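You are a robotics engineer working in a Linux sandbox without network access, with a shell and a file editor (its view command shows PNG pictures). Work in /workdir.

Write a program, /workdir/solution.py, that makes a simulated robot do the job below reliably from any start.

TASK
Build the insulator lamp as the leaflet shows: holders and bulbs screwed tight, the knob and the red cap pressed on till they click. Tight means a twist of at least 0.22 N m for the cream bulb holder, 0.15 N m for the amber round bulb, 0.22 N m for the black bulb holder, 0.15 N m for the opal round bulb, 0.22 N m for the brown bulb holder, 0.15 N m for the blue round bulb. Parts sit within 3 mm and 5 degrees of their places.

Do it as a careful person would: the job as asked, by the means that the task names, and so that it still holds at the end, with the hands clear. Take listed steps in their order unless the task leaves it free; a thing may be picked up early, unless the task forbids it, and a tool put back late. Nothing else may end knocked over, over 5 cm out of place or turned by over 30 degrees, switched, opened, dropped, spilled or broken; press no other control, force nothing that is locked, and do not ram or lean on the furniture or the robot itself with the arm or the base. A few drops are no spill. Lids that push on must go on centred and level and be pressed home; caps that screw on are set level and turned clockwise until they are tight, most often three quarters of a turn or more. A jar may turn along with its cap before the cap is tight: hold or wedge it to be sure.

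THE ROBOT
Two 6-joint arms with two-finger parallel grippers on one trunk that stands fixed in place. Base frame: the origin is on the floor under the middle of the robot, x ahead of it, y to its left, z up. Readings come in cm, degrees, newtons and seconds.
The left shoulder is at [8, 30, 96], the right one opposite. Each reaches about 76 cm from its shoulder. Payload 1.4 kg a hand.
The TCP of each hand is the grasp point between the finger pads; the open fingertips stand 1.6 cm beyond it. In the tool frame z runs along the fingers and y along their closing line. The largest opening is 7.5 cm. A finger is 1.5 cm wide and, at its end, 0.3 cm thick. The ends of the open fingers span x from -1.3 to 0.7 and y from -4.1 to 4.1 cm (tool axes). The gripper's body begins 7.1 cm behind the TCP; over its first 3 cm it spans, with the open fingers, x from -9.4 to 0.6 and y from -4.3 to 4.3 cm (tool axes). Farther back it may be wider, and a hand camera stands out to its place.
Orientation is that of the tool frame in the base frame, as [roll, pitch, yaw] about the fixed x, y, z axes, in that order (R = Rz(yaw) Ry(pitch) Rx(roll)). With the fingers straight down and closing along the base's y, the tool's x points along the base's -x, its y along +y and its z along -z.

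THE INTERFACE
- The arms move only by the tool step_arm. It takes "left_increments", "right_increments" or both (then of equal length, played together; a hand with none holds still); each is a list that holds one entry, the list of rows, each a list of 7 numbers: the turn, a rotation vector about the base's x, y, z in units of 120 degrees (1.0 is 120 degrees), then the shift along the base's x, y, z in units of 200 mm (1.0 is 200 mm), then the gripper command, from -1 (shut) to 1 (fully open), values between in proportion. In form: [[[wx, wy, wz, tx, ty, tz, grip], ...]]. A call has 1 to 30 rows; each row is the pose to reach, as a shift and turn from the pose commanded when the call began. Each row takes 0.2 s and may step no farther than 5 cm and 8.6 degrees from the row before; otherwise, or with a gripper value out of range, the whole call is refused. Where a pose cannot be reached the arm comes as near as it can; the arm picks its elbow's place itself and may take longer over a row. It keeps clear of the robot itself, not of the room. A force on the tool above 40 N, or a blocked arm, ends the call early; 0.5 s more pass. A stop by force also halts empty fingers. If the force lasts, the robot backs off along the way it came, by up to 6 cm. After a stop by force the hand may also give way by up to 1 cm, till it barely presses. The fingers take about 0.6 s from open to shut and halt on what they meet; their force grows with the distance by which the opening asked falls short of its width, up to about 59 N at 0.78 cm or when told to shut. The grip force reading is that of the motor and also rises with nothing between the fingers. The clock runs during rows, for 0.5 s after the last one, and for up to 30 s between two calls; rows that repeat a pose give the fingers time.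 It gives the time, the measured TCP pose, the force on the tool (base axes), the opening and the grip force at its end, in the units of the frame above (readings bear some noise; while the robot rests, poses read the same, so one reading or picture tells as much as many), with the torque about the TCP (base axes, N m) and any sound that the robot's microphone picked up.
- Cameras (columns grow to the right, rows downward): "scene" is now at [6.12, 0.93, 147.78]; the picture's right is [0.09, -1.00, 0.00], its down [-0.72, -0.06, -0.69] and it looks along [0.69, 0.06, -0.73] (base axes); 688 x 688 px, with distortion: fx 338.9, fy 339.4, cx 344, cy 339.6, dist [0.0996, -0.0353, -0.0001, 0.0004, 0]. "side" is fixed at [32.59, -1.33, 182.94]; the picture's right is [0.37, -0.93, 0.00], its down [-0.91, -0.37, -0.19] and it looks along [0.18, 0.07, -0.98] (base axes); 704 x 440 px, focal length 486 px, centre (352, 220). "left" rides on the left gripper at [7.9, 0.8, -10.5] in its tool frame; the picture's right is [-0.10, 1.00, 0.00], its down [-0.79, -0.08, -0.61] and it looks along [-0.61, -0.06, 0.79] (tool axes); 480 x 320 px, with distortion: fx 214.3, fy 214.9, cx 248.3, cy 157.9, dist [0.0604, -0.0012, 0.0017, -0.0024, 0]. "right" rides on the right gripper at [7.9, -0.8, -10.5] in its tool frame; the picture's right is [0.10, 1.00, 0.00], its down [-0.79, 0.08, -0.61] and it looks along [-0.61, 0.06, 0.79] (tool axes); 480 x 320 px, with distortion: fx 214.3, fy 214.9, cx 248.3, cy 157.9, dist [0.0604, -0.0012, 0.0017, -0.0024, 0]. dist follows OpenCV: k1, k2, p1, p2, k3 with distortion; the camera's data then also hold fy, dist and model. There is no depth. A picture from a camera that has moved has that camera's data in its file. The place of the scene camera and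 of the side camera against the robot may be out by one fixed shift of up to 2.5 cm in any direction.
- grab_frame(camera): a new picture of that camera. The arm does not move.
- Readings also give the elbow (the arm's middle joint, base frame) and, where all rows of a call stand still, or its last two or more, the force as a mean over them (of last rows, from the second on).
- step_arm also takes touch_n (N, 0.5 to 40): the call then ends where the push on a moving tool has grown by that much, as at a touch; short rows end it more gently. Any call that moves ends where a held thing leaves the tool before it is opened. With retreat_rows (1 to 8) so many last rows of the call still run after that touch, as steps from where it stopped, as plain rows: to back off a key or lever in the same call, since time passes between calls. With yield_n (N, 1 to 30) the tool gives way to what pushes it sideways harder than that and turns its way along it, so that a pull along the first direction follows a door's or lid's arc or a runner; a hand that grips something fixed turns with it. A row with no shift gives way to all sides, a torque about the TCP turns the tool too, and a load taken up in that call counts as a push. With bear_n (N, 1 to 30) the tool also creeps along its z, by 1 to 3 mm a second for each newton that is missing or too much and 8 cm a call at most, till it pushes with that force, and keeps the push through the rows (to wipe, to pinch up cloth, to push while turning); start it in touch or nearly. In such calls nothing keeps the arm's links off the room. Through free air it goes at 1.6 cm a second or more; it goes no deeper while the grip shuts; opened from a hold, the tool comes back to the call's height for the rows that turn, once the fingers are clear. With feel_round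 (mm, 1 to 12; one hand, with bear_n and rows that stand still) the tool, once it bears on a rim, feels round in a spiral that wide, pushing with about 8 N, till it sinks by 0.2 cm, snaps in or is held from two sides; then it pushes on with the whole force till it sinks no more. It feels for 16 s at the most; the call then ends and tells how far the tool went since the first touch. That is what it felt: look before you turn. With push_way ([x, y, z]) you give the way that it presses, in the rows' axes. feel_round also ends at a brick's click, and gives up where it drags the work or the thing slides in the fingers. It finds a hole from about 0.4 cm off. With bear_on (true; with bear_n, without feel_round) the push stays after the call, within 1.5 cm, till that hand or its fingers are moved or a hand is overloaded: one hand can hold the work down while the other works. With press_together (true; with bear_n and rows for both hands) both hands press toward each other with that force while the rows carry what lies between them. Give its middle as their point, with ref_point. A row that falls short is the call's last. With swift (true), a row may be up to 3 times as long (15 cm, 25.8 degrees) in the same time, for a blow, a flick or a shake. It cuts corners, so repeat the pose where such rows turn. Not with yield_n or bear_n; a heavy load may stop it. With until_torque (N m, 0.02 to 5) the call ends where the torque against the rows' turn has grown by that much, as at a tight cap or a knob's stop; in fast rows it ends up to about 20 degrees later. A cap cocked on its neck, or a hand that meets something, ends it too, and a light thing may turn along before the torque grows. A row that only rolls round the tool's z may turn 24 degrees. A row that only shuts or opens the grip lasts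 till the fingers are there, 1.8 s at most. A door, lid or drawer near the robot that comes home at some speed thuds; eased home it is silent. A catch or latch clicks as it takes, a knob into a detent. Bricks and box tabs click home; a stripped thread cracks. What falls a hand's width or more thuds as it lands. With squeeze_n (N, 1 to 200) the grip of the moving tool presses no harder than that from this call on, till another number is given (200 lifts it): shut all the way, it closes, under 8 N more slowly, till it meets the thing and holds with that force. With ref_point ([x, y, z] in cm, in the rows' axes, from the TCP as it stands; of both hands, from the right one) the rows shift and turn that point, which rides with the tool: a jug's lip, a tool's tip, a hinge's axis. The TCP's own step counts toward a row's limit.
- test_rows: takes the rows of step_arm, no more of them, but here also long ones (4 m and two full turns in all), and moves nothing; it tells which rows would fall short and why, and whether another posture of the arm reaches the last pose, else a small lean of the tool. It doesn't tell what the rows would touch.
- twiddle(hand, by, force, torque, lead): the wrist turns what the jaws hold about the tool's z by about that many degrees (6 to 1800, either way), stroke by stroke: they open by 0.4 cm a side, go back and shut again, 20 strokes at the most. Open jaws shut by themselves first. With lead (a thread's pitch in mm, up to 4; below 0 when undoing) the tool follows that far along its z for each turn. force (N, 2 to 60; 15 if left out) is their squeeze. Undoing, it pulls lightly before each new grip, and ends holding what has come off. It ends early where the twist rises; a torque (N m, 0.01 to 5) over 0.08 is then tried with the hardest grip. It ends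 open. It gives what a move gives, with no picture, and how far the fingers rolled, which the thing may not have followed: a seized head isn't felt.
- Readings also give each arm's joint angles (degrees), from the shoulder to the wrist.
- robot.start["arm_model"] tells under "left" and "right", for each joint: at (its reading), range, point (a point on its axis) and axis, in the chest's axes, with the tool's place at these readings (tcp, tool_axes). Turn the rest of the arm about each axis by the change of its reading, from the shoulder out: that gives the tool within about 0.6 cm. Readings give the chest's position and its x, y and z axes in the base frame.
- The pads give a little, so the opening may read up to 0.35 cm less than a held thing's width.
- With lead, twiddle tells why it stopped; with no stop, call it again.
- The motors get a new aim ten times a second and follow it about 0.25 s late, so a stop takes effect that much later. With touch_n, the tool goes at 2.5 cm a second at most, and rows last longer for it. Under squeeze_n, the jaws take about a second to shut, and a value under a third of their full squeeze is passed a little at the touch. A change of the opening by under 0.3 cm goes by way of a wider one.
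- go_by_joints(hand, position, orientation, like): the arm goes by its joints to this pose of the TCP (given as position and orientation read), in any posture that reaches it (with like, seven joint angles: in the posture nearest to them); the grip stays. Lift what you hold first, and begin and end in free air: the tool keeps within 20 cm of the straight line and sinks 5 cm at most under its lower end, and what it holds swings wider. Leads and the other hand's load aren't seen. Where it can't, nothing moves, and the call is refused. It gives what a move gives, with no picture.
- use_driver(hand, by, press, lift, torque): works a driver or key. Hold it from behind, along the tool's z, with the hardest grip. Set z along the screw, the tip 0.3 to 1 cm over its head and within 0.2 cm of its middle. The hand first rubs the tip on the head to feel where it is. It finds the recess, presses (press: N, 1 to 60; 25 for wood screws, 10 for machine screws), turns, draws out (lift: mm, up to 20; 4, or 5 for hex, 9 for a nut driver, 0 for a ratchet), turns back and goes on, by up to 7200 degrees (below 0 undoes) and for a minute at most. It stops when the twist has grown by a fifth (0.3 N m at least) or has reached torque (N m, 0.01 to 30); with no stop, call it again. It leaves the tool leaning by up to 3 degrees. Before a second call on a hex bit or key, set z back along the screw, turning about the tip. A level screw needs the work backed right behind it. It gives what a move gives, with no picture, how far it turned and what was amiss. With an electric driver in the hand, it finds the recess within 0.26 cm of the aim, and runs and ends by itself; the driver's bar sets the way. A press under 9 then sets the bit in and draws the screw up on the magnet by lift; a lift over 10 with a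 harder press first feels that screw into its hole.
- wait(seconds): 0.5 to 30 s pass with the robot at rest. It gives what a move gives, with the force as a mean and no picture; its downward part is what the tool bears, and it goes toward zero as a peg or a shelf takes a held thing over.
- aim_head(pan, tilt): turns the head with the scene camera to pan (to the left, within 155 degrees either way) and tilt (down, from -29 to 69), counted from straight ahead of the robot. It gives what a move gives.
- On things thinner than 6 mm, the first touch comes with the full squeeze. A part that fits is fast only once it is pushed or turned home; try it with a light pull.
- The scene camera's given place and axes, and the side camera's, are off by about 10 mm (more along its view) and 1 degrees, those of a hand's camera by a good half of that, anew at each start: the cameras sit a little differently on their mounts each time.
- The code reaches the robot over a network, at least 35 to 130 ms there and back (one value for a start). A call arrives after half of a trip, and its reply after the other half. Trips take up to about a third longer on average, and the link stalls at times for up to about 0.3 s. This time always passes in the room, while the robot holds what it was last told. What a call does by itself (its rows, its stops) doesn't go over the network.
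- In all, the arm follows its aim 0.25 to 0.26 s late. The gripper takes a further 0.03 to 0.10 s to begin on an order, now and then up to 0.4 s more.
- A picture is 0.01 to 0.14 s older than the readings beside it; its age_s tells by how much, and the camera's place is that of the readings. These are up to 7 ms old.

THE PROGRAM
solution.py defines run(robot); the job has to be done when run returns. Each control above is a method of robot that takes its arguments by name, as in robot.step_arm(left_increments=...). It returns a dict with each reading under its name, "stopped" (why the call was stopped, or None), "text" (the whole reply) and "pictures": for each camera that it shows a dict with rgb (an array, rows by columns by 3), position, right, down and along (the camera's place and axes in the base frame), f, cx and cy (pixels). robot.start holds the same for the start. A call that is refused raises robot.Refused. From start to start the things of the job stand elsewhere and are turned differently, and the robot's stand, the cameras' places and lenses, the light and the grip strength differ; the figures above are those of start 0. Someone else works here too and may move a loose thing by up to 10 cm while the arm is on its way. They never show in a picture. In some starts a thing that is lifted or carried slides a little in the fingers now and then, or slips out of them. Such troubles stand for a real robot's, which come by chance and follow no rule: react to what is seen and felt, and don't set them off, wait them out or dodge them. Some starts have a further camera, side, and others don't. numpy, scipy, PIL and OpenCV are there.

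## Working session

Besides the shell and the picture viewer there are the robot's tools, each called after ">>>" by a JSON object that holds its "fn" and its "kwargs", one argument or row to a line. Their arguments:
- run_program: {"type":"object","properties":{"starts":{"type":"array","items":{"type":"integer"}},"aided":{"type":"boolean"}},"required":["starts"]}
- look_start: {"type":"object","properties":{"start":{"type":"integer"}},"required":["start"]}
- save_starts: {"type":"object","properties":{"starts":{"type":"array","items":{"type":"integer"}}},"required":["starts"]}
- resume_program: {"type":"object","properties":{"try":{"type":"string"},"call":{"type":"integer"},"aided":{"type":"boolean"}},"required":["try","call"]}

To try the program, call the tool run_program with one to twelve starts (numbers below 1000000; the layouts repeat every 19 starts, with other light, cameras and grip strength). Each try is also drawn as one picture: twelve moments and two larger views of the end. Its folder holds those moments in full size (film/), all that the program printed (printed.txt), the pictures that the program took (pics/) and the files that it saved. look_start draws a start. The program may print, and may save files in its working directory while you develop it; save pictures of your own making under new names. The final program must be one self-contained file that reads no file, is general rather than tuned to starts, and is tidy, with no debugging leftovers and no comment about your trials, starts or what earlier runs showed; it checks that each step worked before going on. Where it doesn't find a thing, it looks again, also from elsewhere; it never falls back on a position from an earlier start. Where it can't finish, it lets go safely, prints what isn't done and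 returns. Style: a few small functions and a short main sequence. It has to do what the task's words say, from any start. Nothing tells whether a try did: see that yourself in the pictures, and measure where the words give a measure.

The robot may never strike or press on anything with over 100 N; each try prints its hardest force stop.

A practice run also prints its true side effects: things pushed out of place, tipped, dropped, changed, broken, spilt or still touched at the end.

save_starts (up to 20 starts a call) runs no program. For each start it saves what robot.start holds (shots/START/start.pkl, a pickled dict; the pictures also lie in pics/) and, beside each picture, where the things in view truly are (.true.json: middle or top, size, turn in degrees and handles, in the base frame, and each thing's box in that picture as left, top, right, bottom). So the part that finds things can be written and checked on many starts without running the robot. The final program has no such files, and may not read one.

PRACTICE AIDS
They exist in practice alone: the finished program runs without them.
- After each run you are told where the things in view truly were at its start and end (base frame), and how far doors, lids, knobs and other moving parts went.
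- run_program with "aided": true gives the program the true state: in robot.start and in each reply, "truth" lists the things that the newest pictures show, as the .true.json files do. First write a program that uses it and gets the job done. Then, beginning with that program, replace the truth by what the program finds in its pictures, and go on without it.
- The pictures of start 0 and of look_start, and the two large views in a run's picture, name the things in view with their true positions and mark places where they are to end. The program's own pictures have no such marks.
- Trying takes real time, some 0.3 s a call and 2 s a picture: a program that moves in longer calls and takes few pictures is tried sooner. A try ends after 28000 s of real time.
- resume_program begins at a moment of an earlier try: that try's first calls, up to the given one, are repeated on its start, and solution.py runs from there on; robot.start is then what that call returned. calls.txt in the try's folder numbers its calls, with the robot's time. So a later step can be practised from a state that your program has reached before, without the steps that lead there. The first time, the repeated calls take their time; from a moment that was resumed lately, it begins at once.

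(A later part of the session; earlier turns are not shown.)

```bash
cd /workdir && cat src/a_geom.py src/b_world.py
```

```text
"""Build the insulator lamp. Lengths are in cm, angles in degrees, poses are 4 x 4 matrices."""
import copy
import re
from collections import namedtuple

import cv2
import numpy as np
from numpy.linalg import inv, norm, solve
from scipy.optimize import linear_sum_assignment
from scipy.spatial import ConvexHull
from scipy.spatial.transform import Rotation

X, Y, Z = np.eye(3)
TABLE = 74.0
DEG = np.pi / 180

# The leaflet in its order: each part, its peg, and the height of its foot above the base when it is home.
Step = namedtuple("Step", "name peg seat")
STEPS = [Step(*step) for step in (
    ("red cap", "switch", 0.05), ("black knob", "dimmer", 0.15),
    ("brass cup", "short rod", 0), ("brass cup", "long rod", 0), ("brass cup", "third rod", 0),
    ("brown insulator", "short rod", 1.2), ("white insulator", "long rod", 1.2), ("copper sleeve", "third rod", 1.2),
    ("steel collar", "long rod", 4.8), ("white insulator", "third rod", 4.0),
    ("green insulator", "long rod", 6.2),
    ("cream holder", "short rod", 4.8), ("black holder", "long rod", 9.8), ("brown holder", "third rod", 7.6),
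    ("amber bulb", "short rod", 7.0), ("opal bulb", "long rod", 12.0), ("blue bulb", "third rod", 9.8))]


class Trouble(Exception):
    """Something did not go as it should."""


def kind_of(name):
    return name.split()[-1]


# ---------------------------------------------------------------- poses

def pose(shift=(0, 0, 0), turn=(0, 0, 0)):
    """The pose with this position and rotation vector."""
    T = np.eye(4)
    T[:3, :3] = cv2.Rodrigues(np.asarray(turn, float) * DEG)[0]
    T[:3, 3] = shift
    return T


def rotvec(T):
    return Rotation.from_matrix(T[:3, :3]).as_rotvec(degrees=True)


def apply(T, points):
    return points @ T[:3, :3].T + T[:3, 3]


def unit(v):
    return v / (norm(v, axis=-1, keepdims=True) + 1e-12)


def adjoint(T):
    """Carries a small motion (shift, turn) from the frame T into the frame that T is given in."""
    A = np.zeros((6, 6))
    A[:3, :3] = A[3:, 3:] = T[:3, :3]
    A[:3, 3:] = np.cross(T[:3, 3], T[:3, :3].T).T * DEG
    return A


def between(A, B, share):
    """The pose that share of the way from A to B."""
    return pose(A[:3, 3] + (B - A)[:3, 3] * share, rotvec(B @ inv(A)) * share) @ pose(-A[:3, 3]) @ A


def raised(T, height):
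    return pose(Z * height) @ T


def turned(T, point, turn):
    """T turned about a point."""
    return pose(point, turn) @ pose(-point) @ T


def aim(point, yaw, tilt):
    """The tool at a point with its closing line level, its fingers tilted from straight down toward yaw."""
    return pose(point, Z * yaw) @ pose(turn=Y * (180 - tilt))


# ---------------------------------------------------------------- arm kinematics

SIDE = {"left": 1, "right": -1}
UPPER_ARM, FOREARM, WRIST = 26.4, 25.22, 7.4
LINKS = [((0, 0, 0), Z), ((2, 0, 0), Y), ((0, 0, UPPER_ARM), Y),
         ((0, 0, FOREARM), Y), ((0, 0, WRIST), X), ((0, 0, 0), Z)]
TOOL = np.array([4.4, 0, 16.63])
LOWEST = np.array([-100, -80, 6, -73, -87, -117])
HIGHEST = np.array([100, 116, 158, 101, 87, 117])


def shoulder(side):
    return np.array([6, 30 * SIDE[side], 96.0])


def chain(side, joints):
    """The frames of the six joints, then that of the tool."""
    frames = [pose(shoulder(side))]
    for (shift, axis), angle in zip(LINKS, joints):
        frames.append(frames[-1] @ pose(shift, axis * angle))
    return frames[1:] + [frames[-1] @ pose(TOOL)]


def joints_for(side, T):
    """Joint angles for tool poses. Beyond the arm's reach the elbow's angle is negative."""
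    R = T[..., :3, :3]
    x, y, z = np.moveaxis(T[..., :3, 3] - R @ TOOL - shoulder(side), -1, 0)
    heading = np.arctan2(y, x)
    c, s = np.cos(heading)[..., None], np.sin(heading)[..., None]
    ahead, across = c * R[..., 0, :] + s * R[..., 1, :], c * R[..., 1, :] - s * R[..., 0, :]
    pitch = np.arctan2(ahead[..., 2], R[..., 2, 2]) % (2 * np.pi)
    r, z = np.hypot(x, y) - 2 - WRIST * np.sin(pitch), z - WRIST * np.cos(pitch)
    cosine = (r * r + z * z - UPPER_ARM ** 2 - FOREARM ** 2) / (2 * UPPER_ARM * FOREARM)
    elbow = np.arccos(np.clip(cosine, -1, 1))
    upper = np.arctan2(r, z) - np.arctan2(FOREARM * np.sin(elbow), UPPER_ARM + FOREARM * np.cos(elbow))
    return np.stack([heading, upper, elbow - np.maximum(cosine - 1, 0), pitch - upper - elbow,
                     -np.arcsin(np.clip(across[..., 2], -1, 1)), np.arctan2(across[..., 0], across[..., 1])], -1) / DEG


# ---------------------------------------------------------------- shapes

class Round:
    """A turned solid. Its profile of (radius, height) runs from the foot over the outside to the top."""
    SPOKES = np.array([(np.cos(a), np.sin(a), 0) for a in np.arange(48) * np.pi / 24])

    def __init__(self, profile, at=(0, 0, 0)):
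        corners = np.array(profile, float)
        self.profile = np.vstack([np.linspace(a, b, int(abs(b[1] - a[1]) / 0.3) + 1, endpoint=False)
                                  for a, b in zip(corners, corners[1:])] + [corners[-1]])
        self.normals = unit(np.diff(self.profile, axis=0))[:, ::-1] * [1, -1]
        self.sharp = (self.normals[1:] * self.normals[:-1]).sum(1) < 0.5
        self.outside = corners[:corners[:, 1].argmax() + 1].T
        self.radius, self.height = corners.max(0)
        self.at = np.array(at, float)
        self.centre, self.extent = self.at + Z * self.height / 2, np.hypot(self.radius, self.height / 2)

    def distance(self, points):
        x, y, z = np.moveaxis(points - self.at, -1, 0)
        return np.maximum(np.hypot(x, y) - np.interp(z, *self.outside[::-1]), np.maximum(-z, z - self.height))

    def edges(self, eye):
        """Short pieces (middles, spans) of the outline and the creases that face the eye."""
        eye = eye - self.at
        (r, z), (nr, nz) = self.profile.T, self.normals.T
        level = nr * r[1:] + nz * (z[1:] - eye[2])
        facing = np.outer(nr, self.SPOKES @ eye) > level[:, None]
        k, j = np.nonzero((facing[1:] != facing[:-1]) | (self.sharp[:, None] & facing[1:]))
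        rings = self.SPOKES[j] * r[k + 1, None]
        middles, spans = [rings + np.outer(z[k + 1], Z)], [np.cross(Z, rings) * np.pi / 24]
        cosine = level / (nr * np.hypot(*eye[:2]) + 1e-9)
        k = np.nonzero(abs(cosine) < 1)[0]
        for sign in (1, -1):
            a = np.arctan2(eye[1], eye[0]) + sign * np.arccos(cosine[k])
            low, high = (np.c_[r[i] * np.cos(a), r[i] * np.sin(a), z[i]] for i in (k, k + 1))
            middles.append((low + high) / 2)
            spans.append(high - low)
        return np.vstack(middles) + self.at, np.vstack(spans)


class Block:
    """A convex solid, of which only the given lines show as edges."""

    def __init__(self, corners, lines):
        corners = np.array(corners, float)
        self.planes = np.unique(ConvexHull(corners).equations.round(4), axis=0)
        self.centre, self.half = (corners.max(0) + corners.min(0)) / 2, np.ptp(corners, axis=0) / 2
        self.extent = norm(corners - self.centre, axis=1).max()
        cuts = [np.linspace(corners[a], corners[b], int(norm(corners[a] - corners[b]) / 0.4) + 2) for a, b in lines]
        self.pieces = np.vstack([(c[1:] + c[:-1]) / 2 for c in cuts]), np.vstack([np.diff(c, axis=0) for c in cuts])

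    def distance(self, points):
        return (points @ self.planes[:, :3].T + self.planes[:, 3]).max(-1)

    def edges(self, eye):
        return self.pieces


def box(x, y, bottom, top):
    corners = [(a * x, b * y, z) for z in (top, bottom) for a, b in ((1, 1), (1, -1), (-1, -1), (-1, 1))]
    return Block(corners, [(i, (i + 1) % 4) for i in range(4)] + [(i, i + 4) for i in range(4)])


FINGER_CORNERS = np.array([(-4.18, 0, -4), (-0.75, 0, 1.25), (0.61, 0, 1.32), (0.61, 0.25, 1.32), (0.7, 0.7, -1.46),
                           (0.69, 1.58, -3.5), (0.7, 2.6, -6.4), (0.7, 0, -7), (-0.75, 0.25, 1.25), (-6, 0, -7), (-5, 1.5, -7)])


def finger(sign):
    return Block(FINGER_CORNERS * [1, sign, 1], [(i, i + 1) for i in range(5)])


def arc(r, z, wide, high, start, end):
    return [(r + wide * np.cos(a), z + high * np.sin(a)) for a in np.arange(start, end + 1, 15) * DEG]


def bored(outside, bore):
    height = outside[-1][1]
    return Round([(bore, 0)] + outside + [(bore, height), (bore, height - 0.1)])


SHAPES = {
    "cup": bored([(2.26, 0), (2.26, 0.95), (0.8, 1.2)], 0.52),
    "insulator": bored(arc(1.66, 0.7, 0.52, 0.7, -90, 75) + [(1.6, 1.8)] + arc(1.67, 2.9, 0.52, 0.69, -75, 90), 0.57),
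    "sleeve": bored([(1.08, 0.03), (1.08, 2.77)], 0.63),
    "collar": bored([(1.28, 0.03), (1.28, 1.37)], 0.62),
    "holder": Round([(0.5, 0), (1.23, 0), (1.88, 1.33), (1.89, 5), (1.57, 5), (1.57, 4.9)]),
    "bulb": Round([(0, 0), (0.35, 0), (1.05, 0.5), (1.27, 0.8), (1.27, 2.55), (1.55, 3.45)] + arc(0, 5.35, 2.24, 2.24, -30, 90)),
    "knob": Round([(0, 0), (1.3, 0), (1.3, 1.5), (1.0, 1.8), (0, 1.8)]),
    "cap": Round([(0, 0), (0.9, 0), (0.9, 1.25), (0.7, 1.5), (0, 1.5)]),
}
BASE_TOP = 4.2
PEGS = {name: Round([(r, 0), (r, h - 0.2), (r - 0.15, h), (0, h)], (x, y, BASE_TOP)) for name, (x, y, r, h) in {
    "short rod": (1.46, 10.24, 0.48, 5.8), "long rod": (1.46, 0, 0.48, 10.8), "third rod": (1.46, -10.24, 0.48, 8.6),
    "switch": (-3.77, 5.22, 0.5, 1.15), "dimmer": (-3.77, -5.22, 0.3, 1.3)}.items()}
WASHERS = [Round([(r, 0), (r, 0.2), (0.3, 0.2)], PEGS[name].at) for name, r in (("switch", 1.1), ("dimmer", 0.8))]
SLAB = box(5.93, 15.44, 0.9, BASE_TOP - 0.03)
BASE = [SLAB, *PEGS.values(), *WASHERS]
RACK = [box(2.9, 10.5, 0, 3)] + [Round([(1.6, 3), (1.42, 3), (1.42, 2.9)], (0, y, 0)) for y in (-7, 0, 7)]


# ---------------------------------------------------------------- where everything is

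def spread(*sigma):
    return np.diag(np.square(sigma, dtype=float))


def sliding(T, shift, turn):
    """The covariance of a thing at T that may have slid and turned on the table."""
    along = adjoint(inv(T) @ pose(T[:3, 3]))
    return along @ spread(shift, shift, 0, 0, 0, turn) @ along.T


class Belief:
    """A Kalman filter over the small errors of all frames: arms, cameras, the base and the parts."""

    def __init__(self):
        self.cov = np.zeros((0, 0))
        self.frames = []

    def add(self, frame, sigma):
        n = len(self.cov)
        self.cov = np.pad(self.cov, (0, len(sigma)))
        self.frames.append(frame)
        slots = np.arange(n, n + len(sigma))
        self.loosen(slots, spread(*sigma))
        return slots

    def loosen(self, slots, noise):
        self.cov[np.ix_(slots, slots)] += noise

    def save(self):
        return self.cov.copy(), [copy.copy(frame) for frame in self.frames]

    def restore(self, saved):
        self.cov = saved[0].copy()
        for frame, old in zip(self.frames, saved[1]):
            vars(frame).update(vars(old))

    def tie(self, slots, rows, noise):
        """These errors become the given combinations of the present ones, plus noise."""
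        self.cov[slots] = rows @ self.cov
        self.cov[:, slots] = self.cov @ rows.T
        self.loosen(slots, noise)

    def update(self, H, information, pull):
        gain = self.cov @ H.T @ inv(np.eye(len(H)) + information @ H @ self.cov @ H.T)
        step = gain @ pull
        self.cov -= gain @ information @ (H @ self.cov)
        self.cov = (self.cov + self.cov.T) / 2
        for frame in self.frames:
            frame.correct(step[frame.slots])


class Frame:
    """Something with an uncertain pose on its parent, or in the room if it has none."""

    def __init__(self, belief, origin, sigma=(0,) * 6, parent=None, solids=()):
        self.belief, self.origin, self.parent, self.solids = belief, origin, parent, solids
        self.slots = belief.add(self, sigma)

    def pose(self):
        return self.parent.pose() @ self.origin if self.parent else self.origin

    def jacobian(self):
        J = self.parent.jacobian() if self.parent else np.zeros((6, len(self.belief.cov)))
        J[:, self.slots] += adjoint(self.pose())
        return J

    def against(self, other):
        """How the errors move this frame against another one, in its own axes."""
        return adjoint(inv(self.pose())) @ (self.jacobian() - (other.jacobian() if other else 0))

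    def correct(self, step):
        self.origin = self.origin @ pose(step[:3], step[3:])

    def loosen(self, noise):
        self.belief.loosen(self.slots, noise)

    def attach(self, parent, origin, noise, keep=(0,) * 6):
        """Moves to a new parent; of its errors, those marked in keep go along."""
        rows = adjoint(inv(origin) @ (inv(parent.pose()) if parent else np.eye(4)) @ self.pose()) @ self.against(parent)
        self.belief.tie(self.slots, rows * np.array(keep)[:, None], noise)
        self.parent, self.origin = parent, origin


class Thing(Frame):
    """The base, the rack or a part. Until it is seen it is kept out of the way, on the floor."""

    def __init__(self, belief, name, solids):
        super().__init__(belief, pose(), solids=solids)
        self.name, self.kind, self.shape = name, kind_of(name), solids[0]
        self.seen, self.step = False, None

    def foot(self):
        return self.pose()[:3, 3]


class Camera(Frame):
    table_colour = np.float32([172, 142, 110])


class Wrist:
    """The true tool frame of an arm: its read joints plus their offsets, sag and play, and a shift."""
    PLAY = np.array([0.08, 0.08, 0.08, 0.15, 0.15, 0.15])

    def __init__(self, belief, side, read):
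        self.belief, self.side = belief, side
        self.errors = np.r_[np.zeros(6), 0, 0.014, 0.017, 0.028, 0.028, 0.028, np.zeros(9)]
        sigma = np.r_[0.7, 0.7, 0.7, 3, 3, 3, 0, 0.006, 0.008, 0.015, 0.015, 0.015, self.PLAY, 0, 0, 0]
        self.slots = belief.add(self, sigma)
        home = aim(shoulder(side) + [24, 0, 1], 0, 0)
        self.joints = joints_for(side, home)
        self.read(home)
        self.correct(np.r_[np.zeros(18), home[:3, 3] - self.pose()[:3, 3]])
        belief.tie(self.slots[18:], -(adjoint(pose(-home[:3, 3])) @ self.jacobian())[:3], spread(0.4, 0.4, 0.4))
        self.read(read)

    @staticmethod
    def levers(joints):
        """The lever of the hand's weight about each joint."""
        _, upper, elbow, wrist, side, _ = np.moveaxis(joints * DEG, -1, 0)
        pitch = upper + elbow + wrist
        hand = (WRIST + 8 * np.cos(side)) * np.sin(pitch) + np.cos(pitch)
        forearm = hand + FOREARM * np.sin(upper + elbow)
        return np.stack([0 * hand, forearm + UPPER_ARM * np.sin(upper), forearm, hand, -8 * np.sin(side) * -np.cos(pitch), 0 * hand], -1)

    def read(self, read):
        """Takes a new reading; the play of each joint that has moved is known less well."""
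        joints = joints_for(self.side, read)
        travel = abs(joints - self.joints)
        self.joints, self.reading = joints, read
        kept = np.exp(-travel / 2)
        play = self.slots[12:18]
        self.belief.tie(play, np.eye(len(self.belief.cov))[play] * kept[:, None], np.diag(self.PLAY ** 2 * (1 - kept ** 2)))
        self.belief.loosen(self.slots[:6], np.diag(0.004 ** 2 * travel))
        self.correct(np.r_[np.zeros(12), self.errors[12:18] * (kept - 1), np.zeros(3)])

    def correct(self, step):
        self.errors = self.errors + step
        self.frames = self.frames_for(self.joints)

    def frames_for(self, joints):
        true = joints + self.errors[:6] + self.errors[6:12] * self.levers(joints) + self.errors[12:18]
        return pose(self.errors[18:]) @ np.array(chain(self.side, true))

    def pose(self):
        return self.frames[-1]

    def jacobian(self):
        axes = np.array([F[:3, :3] @ axis for F, (_, axis) in zip(self.frames, LINKS)])
        turns = np.c_[np.cross(self.frames[:6, :3, 3], axes) * DEG, axes].T
        J = np.zeros((6, len(self.belief.cov)))
        J[:, self.slots] = np.c_[turns, turns * self.levers(self.joints), turns, np.eye(6, 3)]
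        return J

    def joints_for(self, T):
        """What the joints read when the tool truly is at T."""
        joints = joints_for(self.side, pose(-self.errors[18:]) @ T) - self.errors[:6] - self.errors[12:18]
        return joints - self.errors[6:12] * self.levers(joints)


# ---------------------------------------------------------------- pictures

Fit = namedtuple("Fit", "move information pull quality share length pixels")
MARGIN = 45


def camera_pose(picture):
    axes = np.transpose([picture["right"], picture["down"], picture["along"]])
    return pose(picture["position"], Rotation.from_matrix(axes).as_rotvec(degrees=True))


def padded(image):
    return cv2.copyMakeBorder(image, *[MARGIN] * 4, cv2.BORDER_CONSTANT)


def windows(image, pixels, reach):
    """The squares of a padded image round these pixels."""
    return [image[v - reach:v + reach + 1, u - reach:u + reach + 1] for u, v in np.rint(pixels).astype(int) + MARGIN]


class View:
    """A picture, the frame of the camera that took it and the things that may show in it."""

    def __init__(self, picture, camera, things, last_row=None):
        self.camera, self.things, self.fits = camera, things, {}
        self.focal = np.array([picture["f"], picture.get("fy", picture["f"])])
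        self.middle = np.array([picture["cx"], picture["cy"]])
        self.dist = picture.get("dist", np.zeros(5))
        self.rgb = cv2.GaussianBlur(picture["rgb"].astype(np.float32), (0, 0), 0.6)
        self.size = np.array([self.rgb.shape[1], last_row or self.rgb.shape[0]])
        self.shade = cv2.GaussianBlur(self.rgb.mean(2), (0, 0), 2) + 30
        grey = self.rgb.mean(2, keepdims=True)
        self.vivid = grey + 2.5 * (self.rgb - grey)
        gx, gy = (cv2.Sobel(self.vivid, -1, *d) / (8 * self.shade[..., None]) for d in ((1, 0), (0, 1)))
        xx, yy, xy = (cv2.GaussianBlur((a * b).sum(2), (0, 0), 0.8) for a, b in ((gx, gx), (gy, gy), (gx, gy)))
        self.slopes = padded(np.dstack([xx - yy, 2 * xy, xx + yy]) / (xx + yy + 0.05 ** 2)[..., None])

    def project(self, points):
        """The pixels of points given in the camera's frame."""
        xy = points[..., :2] / np.maximum(points[..., 2:], 0.5)
        r2 = np.minimum((xy * xy).sum(-1, keepdims=True), 2.5)
        k1, k2, p1, p2 = self.dist[:4]
        gain = 1 + k1 * r2 + k2 * r2 * r2 + 2 * (xy @ [p2, p1])[..., None]
        return (xy * gain + r2 * [p2, p1]) * self.focal + self.middle

    def within(self, points, border=4):
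        pixels = self.project(points)
        return (points[..., 2] > 3) & (pixels > border).all(-1) & (pixels < self.size - border - 1).all(-1)

    def sample(self, image, points):
        """The values of an image at a grid of points of the room."""
        return cv2.remap(image, np.float32(self.project(apply(inv(self.camera.pose()), points))), None, cv2.INTER_LINEAR)

    def points_at(self, pixels, height):
        """The points of the room at this height that show at these pixels."""
        rays = np.c_[(pixels - self.middle) / self.focal, np.ones(len(pixels))]
        for _ in range(4):
            rays[:, :2] += 0.85 * (pixels - self.project(rays)) / self.focal
        T = self.camera.pose()
        rays = rays @ T[:3, :3].T
        return T[:3, 3] + rays * (height - T[2, 3]) / np.minimum(rays[:, 2:], -1e-3)

    def covered(self, points):
        return np.any([self.hidden(points, thing, thing.pose(), 0.4) for thing in self.things] + [np.zeros(len(points))], axis=0)

    def balance(self, spots):
        """Gives each pixel its redness, blueness and brightness against the table, which is bare at these spots."""
        spots = spots[self.within(apply(inv(self.camera.pose()), spots))]
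        spots = spots[::len(spots) // 150 + 1]
        spots = spots[~self.covered(spots)]
        if len(spots) > 12:
            self.camera.table_colour = np.median(self.sample(self.rgb, spots[None])[0], axis=0)
        red, green, blue = cv2.split(np.log((self.rgb + 12) / (self.camera.table_colour + 12)))
        self.tint = np.dstack([red - green, blue - green, (red + green + blue) / 3])

    def hidden(self, points, thing, T, margin):
        """Which of these points of the room a thing hides that stands at T."""
        starts = apply(inv(T), points)
        rays = apply(inv(T), self.camera.pose()[:3, 3]) - starts
        rays, lengths = unit(rays), norm(rays, axis=1)
        hidden = np.zeros(len(points), bool)
        for solid in thing.solids:
            along = ((solid.centre - starts) * rays).sum(1)
            near = (norm(starts + rays * along[:, None] - solid.centre, axis=1) < solid.extent) & ~hidden
            if near.any():
                steps = along[near, None] + np.arange(-solid.extent, solid.extent, 0.3)
                inside = solid.distance(starts[near, None] + rays[near, None] * steps[..., None]) < margin
                hidden[near] = (inside & (steps > 0.25) & (steps < lengths[near, None])).any(1)
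        return hidden

    def edges(self, thing, T):
        """The edge pieces that a thing standing at T would show if nothing else were there, in its own frame."""
        eye = apply(inv(T), self.camera.pose()[:3, 3])
        middles, spans = (np.vstack(each) for each in zip(*[solid.edges(eye) for solid in thing.solids]))
        shown = ~self.hidden(apply(T, middles), thing, T, -0.03)
        return middles[shown], spans[shown]

    def outline(self, thing, T):
        """Those of its edge pieces that do show, and their share."""
        middles, spans = self.edges(thing, T)
        shown = self.within(apply(inv(self.camera.pose()) @ T, middles))
        for other in self.things:
            if other is not thing and shown.any():
                shown[shown] = ~self.hidden(apply(T, middles[shown]), other, other.pose(), 0.1)
        return middles[shown], spans[shown], shown.mean()

    def trace(self, seen_from, middles, spans):
        """Pixels, normals and lengths of edge pieces."""
        pixels = self.project(apply(seen_from, middles))
        tangents = self.project(apply(seen_from, middles + spans)) - pixels
        return pixels, unit(tangents)[:, ::-1] * [1, -1], norm(tangents, axis=1)

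    def motion(self, seen_from, points):
        """How the pixels of a thing's points move with a small motion of the thing."""
        moves = [np.tile(axis, (len(points), 1)) for axis in (X, Y, Z)] + [np.cross(axis, points) * DEG for axis in (X, Y, Z)]
        pixels = self.project(apply(seen_from, points))
        return np.moveaxis(self.project(apply(seen_from, points + np.array(moves) * 0.01)) - pixels, 0, -1) * 100

    def overlap(self, pixels, normals, lengths, reach):
        """How well an outline lies on the picture's edges, for every shift within reach."""
        a, b = normals.T
        wanted = np.float32(np.c_[a * a - b * b, 2 * a * b, np.full(len(a), 0.2)] * (lengths / lengths.sum())[:, None])
        return sum(window @ w for window, w in zip(windows(self.slopes, pixels, reach), wanted))

    def best_shift(self, pixels, normals, lengths, cov):
        """The shift in the picture, plausible under cov, that lays an outline best on the edges."""
        reach = int(min(3.5 * np.sqrt(np.linalg.eigvalsh(cov)[1]) + 1, MARGIN))
        shifts = np.dstack(np.meshgrid(*[np.arange(-reach, reach + 1)] * 2))
        score = self.overlap(pixels, normals, lengths, reach) - 0.015 * (shifts @ inv(cov) * shifts).sum(2)
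        return shifts.reshape(-1, 2)[score.argmax()]

    def edge_offsets(self, pixels, normals, reach):
        """How far along its normal each piece's edge lies, and how clear that edge is."""
        steps = np.arange(-reach - 1.5, reach + 1.6, 0.5)
        spots = (pixels[:, None, None] + normals[:, None, None] * steps[:, None, None]
                 + (normals[:, ::-1] * [1, -1])[:, None, None] * np.array([-1, 0, 1])[:, None]).astype(np.float32)
        strip = cv2.remap(self.vivid, spots.reshape(len(pixels), -1, 2), None, cv2.INTER_CUBIC, borderMode=cv2.BORDER_REPLICATE)
        strip = strip.reshape(len(pixels), -1, 3, 3).mean(2)
        u, v = np.clip(pixels, 0, self.size - 1).astype(int).T
        rise = norm(strip[:, 4:] - strip[:, :-4], axis=2) / self.shade[v, u, None]
        before, here, after = rise[:, :-2], rise[:, 1:-1], rise[:, 2:]
        merit = ((here >= before) & (here > after)) * here / (here + 0.25) * np.exp(-1.4 * (steps[3:-3] / reach) ** 2)
        at = np.arange(len(pixels)), merit.argmax(1)
        fine = 0.25 * (before[at] - after[at]) / np.minimum(before[at] - 2 * here[at] + after[at], -1e-6)
        return steps[3:-3][at[1]] + np.clip(fine, -0.5, 0.5), (merit[at] > 0) * np.clip((here[at] - 0.06) / 0.18, 0, 1)

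    def fit(self, thing, T, cov):
        """Fits a thing, expected at T with this covariance, to the edges of the picture."""
        middles, spans, share = self.outline(thing, T)
        if len(middles) < (12 if share > 0.12 else 30):
            return None
        seen_from = inv(self.camera.pose()) @ T
        G = self.motion(seen_from, middles.mean(0)[None])[0]
        spread = G @ cov @ G.T + np.eye(2)
        move = cov @ G.T @ solve(spread, self.best_shift(*self.trace(seen_from, middles, spans), spread))
        for reach in (4, 3, 2, 2):
            moved = seen_from @ pose(move[:3], move[3:])
            pixels, normals, lengths = self.trace(moved, middles, spans)
            offsets, clear = self.edge_offsets(pixels, normals, reach)
            rows = np.einsum("ni,nij->nj", normals, self.motion(moved, middles))
            misses = offsets + rows @ move
            for _ in range(3):
                weights = clear * lengths / max(4, lengths.sum() / 40) / (0.3 + (4 / reach * (misses - rows @ move)) ** 2 / 4)
                information, pull = (rows.T * weights) @ rows, (rows.T * weights) @ misses
                move = cov @ solve(np.eye(6) + information @ cov, pull)
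        quality = np.average(clear * np.exp(-(misses - rows @ move) ** 2), weights=lengths)
        return Fit(move, information, pull, quality, share, lengths.sum(), pixels)

    def absorb(self, thing, fit):
        bias = 0.0018 * norm(thing.pose()[:3, 3] - self.camera.pose()[:3, 3])
        damping = inv(np.eye(6) + fit.information @ spread(bias, bias, bias, 0.1, 0.1, 0.1))
        thing.belief.update(thing.against(self.camera), damping @ fit.information, damping @ fit.pull)

    def track(self, thing, least=0.45):
        """Fits a thing where it is expected, and corrects the belief by it if it is there."""
        H = thing.against(self.camera)
        fit = self.fit(thing, thing.pose(), H @ thing.belief.cov @ H.T)
        if fit and fit.quality > least:
            self.absorb(thing, fit)
        return fit

    def enter(self, thing, T):
        """Takes a thing into the belief that this picture shows on the table at T."""
        thing.attach(None, T, sliding(T, 5, 10))
        thing.seen, thing.step = True, None
        if thing not in self.things:
            self.things.append(thing)
        fit = self.fit(thing, T, sliding(T, 0.2, 1))
        if fit:
            self.absorb(thing, fit)

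    def track_all(self, things):
        """Tracks many things, and keeps the corrections that most of them agree on."""
        belief = self.camera.belief
        back = inv(self.camera.pose())
        things = sorted(things, key=lambda thing: norm(apply(back @ thing.pose(), thing.shape.centre) - 20 * Z))
        saved, best = belief.save(), (-1, None, {})
        for attempt in range(4):
            fits = {thing: self.track(thing) for thing in things}
            things = [thing for thing in things if fits[thing]]
            agreement = np.mean([fits[thing].quality for thing in things]) if things else 1
            if agreement > best[0] + 0.02:
                best = agreement, belief.save(), fits
            if agreement > 0.62 or attempt + 1 >= len(things):
                break
            belief.restore(saved)
            things = things[1:] + things[:1]
        belief.restore(best[1] if best[0] > 0.4 else saved)
        self.fits = {thing: fit for thing, fit in best[2].items() if fit}
```

```bash
cd /workdir && cat src/c_find.py src/d_arm.py
```

```text
# ---------------------------------------------------------------- finding things

# Redness, blueness and brightness against the table, then how widely each of them varies.
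COLOURS = {
    "red cap": (0.55, 0.08, -0.3, 0.25, 0.12, 0.45),
    "black knob": (-0.12, 0.22, -0.55, 0.07, 0.09, 0.4),
    "brass cup": (-0.02, -0.27, 0.2, 0.11, 0.22, 0.45),
    "brown insulator": (0.06, 0.15, -0.3, 0.11, 0.11, 0.5),
    "white insulator": (-0.15, 0.21, 0.45, 0.07, 0.08, 0.35),
    "green insulator": (-0.41, 0.07, -0.12, 0.15, 0.1, 0.5),
    "copper sleeve": (0.34, -0.19, -0.47, 0.14, 0.15, 0.4),
    "steel collar": (-0.12, 0.17, 0.2, 0.06, 0.08, 0.4),
    "cream holder": (-0.08, 0.01, 0.0, 0.06, 0.09, 0.4),
    "black holder": (-0.03, 0.07, -1.1, 0.09, 0.13, 0.35),
    "brown holder": (0.28, -0.15, -0.72, 0.09, 0.11, 0.35),
    "amber bulb": (0.26, -0.52, -0.22, 0.09, 0.22, 0.25),
    "opal bulb": (-0.13, 0.22, 0.38, 0.06, 0.07, 0.25),
    "blue bulb": (-0.5, 0.55, -0.12, 0.15, 0.13, 0.3),
}
CELLS = np.dstack([*np.mgrid[12:94, -66:67], np.full((82, 133), TABLE)])
Model = namedtuple("Model", "solids")
Sighting = namedtuple("Sighting", "name worth pose pixel radius")


def likeness(name, tint):
    mean, sigma = np.reshape(np.float32(COLOURS[name]), (2, 3))
    return np.exp(-np.square((tint - mean) / sigma).sum(-1) / 6)


def interior(pixels):
    """Some pixels within an outline."""
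    centre = (pixels.max(0) + pixels.min(0) + 2 * pixels.mean(0)) / 4
    some = pixels[::len(pixels) // 24 + 1]
    return centre + (some - centre) * np.resize([0.8, 0.65, 0.45], len(some))[:, None]


def merit(view, name, fit):
    """How well a fit shows the part of this name, by its edges and its colour."""
    u, v = np.clip(interior(fit.pixels), 0, view.size - 1).astype(int).T
    return fit.quality * np.sqrt(likeness(name, np.median(view.tint[v, u], axis=0)))


def shows(view, part):
    fit = view.fits.get(part)
    return bool(fit) and fit.quality > 0.32 and merit(view, part.name, fit) > 0.16


def lacks(view, part):
    """Whether a picture should show a part and does not."""
    return part in view.fits and view.fits[part].share > 0.6 and not shows(view, part)


class Bench:
    """The table in cells of 1 cm: where its top is, where that is bare, and how far off what stands at its back is."""

    def __init__(self, view):
        redness, blueness, brightness = cv2.split(view.sample(view.tint, CELLS))
        wooden = (abs(redness) < 0.1) & (abs(blueness) < 0.12)
        covered = view.covered(CELLS.reshape(-1, 3)).reshape(wooden.shape)
        foreign = cv2.blur(np.float32(~wooden & ~covered), (7, 7)) > 0.55
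        begun = np.maximum.accumulate(cv2.erode(np.uint8(~foreign), np.ones((7, 1)), anchor=(0, 0)) > 0)
        beyond = cv2.morphologyEx(np.uint8(np.maximum.accumulate(foreign & begun)), cv2.MORPH_OPEN, np.ones((1, 11))) > 0
        self.top = np.pad((begun & ~beyond)[3:-3, 3:-3], 3)
        self.bare = self.top & (wooden & (brightness > -0.7) | covered)
        self.to_back = self.distance_to(beyond) - self.distance_to(~beyond) - 1
        self.off_top = self.distance_to(self.top)

    @staticmethod
    def distance_to(mask):
        return cv2.distanceTransform(np.uint8(~mask), cv2.DIST_L2, 5)

    @staticmethod
    def at(grid, points):
        i, j = np.clip(np.rint(points - CELLS[0, 0])[..., :2], 0, np.array(grid.shape) - 1).astype(int).T
        return grid[i, j]


def placements(view, image, pattern, height):
    """Poses on the table, in two different places, at which a pattern of x and y best matches an image at this height."""
    grid = cv2.resize(CELLS, None, fx=2, fy=2) + Z * height
    plan, (x, y) = view.sample(image, grid), np.mgrid[-40:41, -40:41] / 2
    scores, points, poses = [], grid.reshape(-1, 3), []
    for yaw in np.arange(0, 180, 4) * DEG:
        values = pattern(np.cos(yaw) * x + np.sin(yaw) * y, np.cos(yaw) * y - np.sin(yaw) * x)
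        kernel = np.nan_to_num(values - np.nanmean(values))
        scores.append(cv2.filter2D(plan, -1, np.float32(kernel / abs(kernel).sum()), borderType=cv2.BORDER_REPLICATE).ravel())
    scores = np.array(scores)
    for _ in range(2):
        best = np.argsort(-scores.max(1))[:3]
        places = points[scores[best].argmax(1)]
        poses += [pose([*place[:2], TABLE], Z * 4 * k) for k, place in zip(best, places)]
        scores[:, norm(points - places[0], axis=1) < 8] = -1
    return poses


def best_fit(view, thing, poses, cov):
    """The quality and pose of the best fit of a thing near one of these poses."""
    fits = [(view.fit(thing, T, cov), T) for T in poses]
    return max([(fit.quality, T @ pose(fit.move[:3], fit.move[3:])) for fit, T in fits if fit] + [(0, None)], key=lambda each: each[0])


def find_base(view):
    def pattern(x, y):
        outside = np.maximum(abs(x) - 6.3, abs(y) - 15.5)
        return np.where(outside < 2, outside < 0, np.nan)

    return [T @ pose(turn=Z * turn) for T in placements(view, np.clip(view.tint[..., 0], 0, 0.08), pattern, 3) for turn in (0, 180)]


def find_rack(view):
    def pattern(x, y):
        to_hole = np.hypot(x, np.minimum(abs(y), abs(abs(y) - 7)))
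        return np.where((abs(x) < 2.6) & (abs(y) < 10), to_hole < 1.3, np.nan)

    return placements(view, np.clip(-view.tint[..., 2], 0.2, 0.9), pattern, 3)


def scan(view, name, stance, allowed, most=6):
    """Searches a picture, tile by tile, for the likeliest poses of a part that rests as stance gives."""
    model, reach = Model([SHAPES[kind_of(name)]]), 12
    centre = apply(stance, model.solids[0].centre)
    colour = likeness(name, view.tint)
    tiles = np.mgrid[reach:view.size[0]:2 * reach, reach:view.size[1]:2 * reach].reshape(2, -1).T
    promising = cv2.dilate(cv2.blur(colour, (5, 5)), np.ones((3 * reach, 3 * reach)))[tiles[:, 1], tiles[:, 0]] > 0.35
    colour, back, found = padded(colour), inv(view.camera.pose()), []
    for tile, point in zip(tiles[promising], view.points_at(tiles[promising], TABLE + centre[2])):
        if not allowed(point, 6):
            continue
        T = pose(point - centre) @ stance
        middles, spans = view.edges(model, T)
        shown = np.nonzero(view.within(apply(back @ T, middles), -20))[0]
        if len(shown) > 0.5 * len(middles):
            shown = shown[::len(shown) // 60 + 1]
            pixels, normals, lengths = view.trace(back @ T, middles[shown], spans[shown])
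            score = view.overlap(pixels, normals, lengths, reach) + 0.7 * np.mean(windows(colour, interior(pixels), reach), axis=0)
            shift = np.array(np.unravel_index(score.argmax(), score.shape))[::-1] - reach
            point = view.points_at((tile + shift)[None], TABLE + centre[2])[0]
            if allowed(point, 0):
                found.append((score.max(), *point))
    points = []
    for _, *point in sorted(found, reverse=True):
        if len(points) < most and all(norm(other - point) > 1 for other in points):
            points.append(np.array(point))
    return [pose(point - centre) @ stance for point in points]


def sightings(view, name, stance, allowed):
    """Where a picture may show a part of this name."""
    model = Model([SHAPES[kind_of(name)]])
    for T in scan(view, name, stance, allowed):
        fit = view.fit(model, T, sliding(T, 0.35, 10))
        if fit and fit.share > 0.5:
            worth = merit(view, name, fit) * min(1, 0.5 + 0.6 * fit.share)
            yield Sighting(name, worth, T @ pose(fit.move[:3], fit.move[3:]), fit.pixels.mean(0), np.ptp(fit.pixels, axis=0).min() / 2)


def assign(view, parts, found):
    """Shares out the sightings among the missing parts, so that no blob of the picture counts twice."""
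    blobs = []
    for sighting in sorted(found, key=lambda each: -each.worth * each.radius):
        near = [blob for blob in blobs if norm(blob[0].pixel - sighting.pixel) < max(blob[0].radius, sighting.radius)]
        near[0].append(sighting) if near else blobs.append([sighting])
    best = [[max([each for each in blob if each.name == part.name], key=lambda each: each.worth, default=None)
             for blob in blobs] for part in parts]
    gains = np.array([[(each.worth - 0.25) * part.shape.extent if each else 0 for each in row] for part, row in zip(parts, best)])
    for i, j in zip(*linear_sum_assignment(gains, maximize=True)):
        if best[i][j]:
            view.enter(parts[i], best[i][j].pose)


# ---------------------------------------------------------------- arms

SQUEEZE = 48
STIFFNESS = np.array([80, 80, 80, 40, 10, 10]) * DEG


class Arm:
    """One arm with its gripper and camera. Poses given to it are true poses of the tool."""

    def __init__(self, cell, side):
        self.cell, self.side = cell, side
        self.wrist = Wrist(cell.belief, side, self.read_pose())
        self.mount = inv(self.read_pose()) @ camera_pose(cell.reply["pictures"][side])
        self.camera = Camera(cell.belief, self.mount, [0.5] * 6, self.wrist)
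        self.fingers = [Frame(cell.belief, pose(), parent=self.wrist, solids=[finger(sign)]) for sign in (1, -1)]
        self.opening, self.held, self.strain, self.shunned = 7.5, None, np.zeros(6), []
        self.refresh()

    def reading(self, name):
        return np.array(self.cell.reply[f"{self.side}_{name}"])

    def read_pose(self):
        return pose(self.reading("position"), Rotation.from_euler("xyz", self.reading("orientation") * DEG).as_rotvec() / DEG)

    def refresh(self):
        self.wrist.read(self.read_pose())
        for frame, sign in zip(self.fingers, (1, -1)):
            frame.origin = pose(Y * sign * self.reading("width") / 2)

    def pose(self):
        return self.wrist.pose()

    def way_to(self, read):
        """The turn and shift from the present reading to another."""
        now = self.wrist.reading
        return np.r_[rotvec(read @ inv(now)), (read - now)[:3, 3]]

    def send(self, reads, firm=False, **options):
        """Steps through poses as the arm reads them; tells whether it stopped at a torque that was asked for.

        What the tool has fallen short since the strain was last cleared is made up, unless the poses are firm.
        """
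        for first in range(0, len(reads), 30):
            ways = [self.way_to(T) - firm * self.strain for T in reads[first:first + 30]]
            rows = [[*(way / np.repeat([120, 20], 3)).tolist(), self.opening / 3.75 - 1] for way in ways]
            stopped = self.cell.call("step_arm", **{f"{self.side}_increments": [rows]}, **options)
            self.strain = np.zeros(6) if stopped else (not firm) * self.strain + self.way_to(reads[first + len(ways) - 1])
            if self.held and self.reading("width") < self.held.shape.radius:
                part, self.held = self.held, None
                part.attach(None, pose(), spread(*[0] * 6))
                part.seen = False
                raise Trouble(f"the {part.name} slipped out of the fingers")
            if stopped and "torque grew" not in stopped:
                raise Trouble(stopped)
            if stopped:
                return True
        return False

    def run(self, path, step=3.5, rest=0, **options):
        """Runs through a path of joint readings, at most step cm a row, and rests there for some rows."""
        path = np.vstack([self.wrist.joints] + list(path))
        fine = np.vstack([np.linspace(a, b, int(abs(b - a).max() / 2) + 1, endpoint=False) for a, b in zip(path, path[1:])] + [path[-1]])
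        tools = [chain(self.side, joints)[-1] for joints in fine]
        cost = np.cumsum([0] + [max(norm((B - A)[:3, 3]) / step, norm(rotvec(B @ inv(A))) / min(7, 4 * step)) + 1e-6
                                for A, B in zip(tools, tools[1:])])
        marks = np.r_[np.linspace(0, cost[-1], int(cost[-1]) + 2)[1:], [cost[-1]] * rest]
        rows = np.transpose([np.interp(marks, cost, angles) for angles in fine.T])
        return self.send([chain(self.side, joints)[-1] for joints in rows], **options)

    def follow(self, *poses, step=2):
        """Moves on straight lines through these poses."""
        poses = [self.pose(), *poses]
        fine = [between(A, B, share) for A, B in zip(poses, poses[1:])
                for share in np.linspace(0, 1, int(norm((B - A)[:3, 3]) / 1.5) + 2)[1:]]
        self.run([self.wrist.joints_for(T) for T in fine], step, rest=1)

    def settle(self, target, within, tries=2):
        """Takes up what the soft joints have left of a move."""
        for _ in range(tries):
            if norm((target - self.pose())[:3, 3]) > within:
                self.follow(target)

    def give(self, force, point):
        """How far the joints must be sent beyond their place for a point on the tool to push with this force."""
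        frames = self.wrist.frames
        return np.array([np.cross(point - F[:3, 3], force) @ F[:3, :3] @ axis / 100 for F, (_, axis) in zip(frames, LINKS)]) / STIFFNESS

    def relax(self, keep=0.0):
        """Takes the command back to where the tool is, so that it stops pushing."""
        now, (turn, shift) = self.wrist.reading, self.strain.reshape(2, 3)
        shares = np.linspace(1, keep, int(norm(self.strain) / 1.5) + 2)[1:]
        self.send([pose(shift * share) @ turned(now, now[:3, 3], turn * share) for share in shares], firm=True)
        self.strain[:] = 0

    def jaws(self, opening):
        self.opening = float(np.clip(opening, 0, 7.5))
        self.send([self.wrist.reading], squeeze_n=SQUEEZE)
        return self.reading("width")

    def look(self):
        """Takes a picture once the arm is at rest, and corrects the belief by the fingers and by all that stands still."""
        for _ in range(4):
            before = self.pose()
            picture = self.cell.robot.grab_frame(camera=self.side)["pictures"][self.side]
            self.wrist.read(camera_pose(picture) @ inv(self.mount))
            if norm((self.pose() - before)[:3, 3]) < 0.13:
                break
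            log('  moving', (self.pose() - before)[:3, 3]) #D
        view = View(picture, self.camera, self.cell.things() + self.fingers, last_row=250)
        if not self.held:
            for frame in self.fingers:
                view.track(frame, least=0.7)
        view.track_all([thing for thing in self.cell.things() if thing is not self.held])
        view.balance(CELLS[self.cell.bench.bare])
        return view
```

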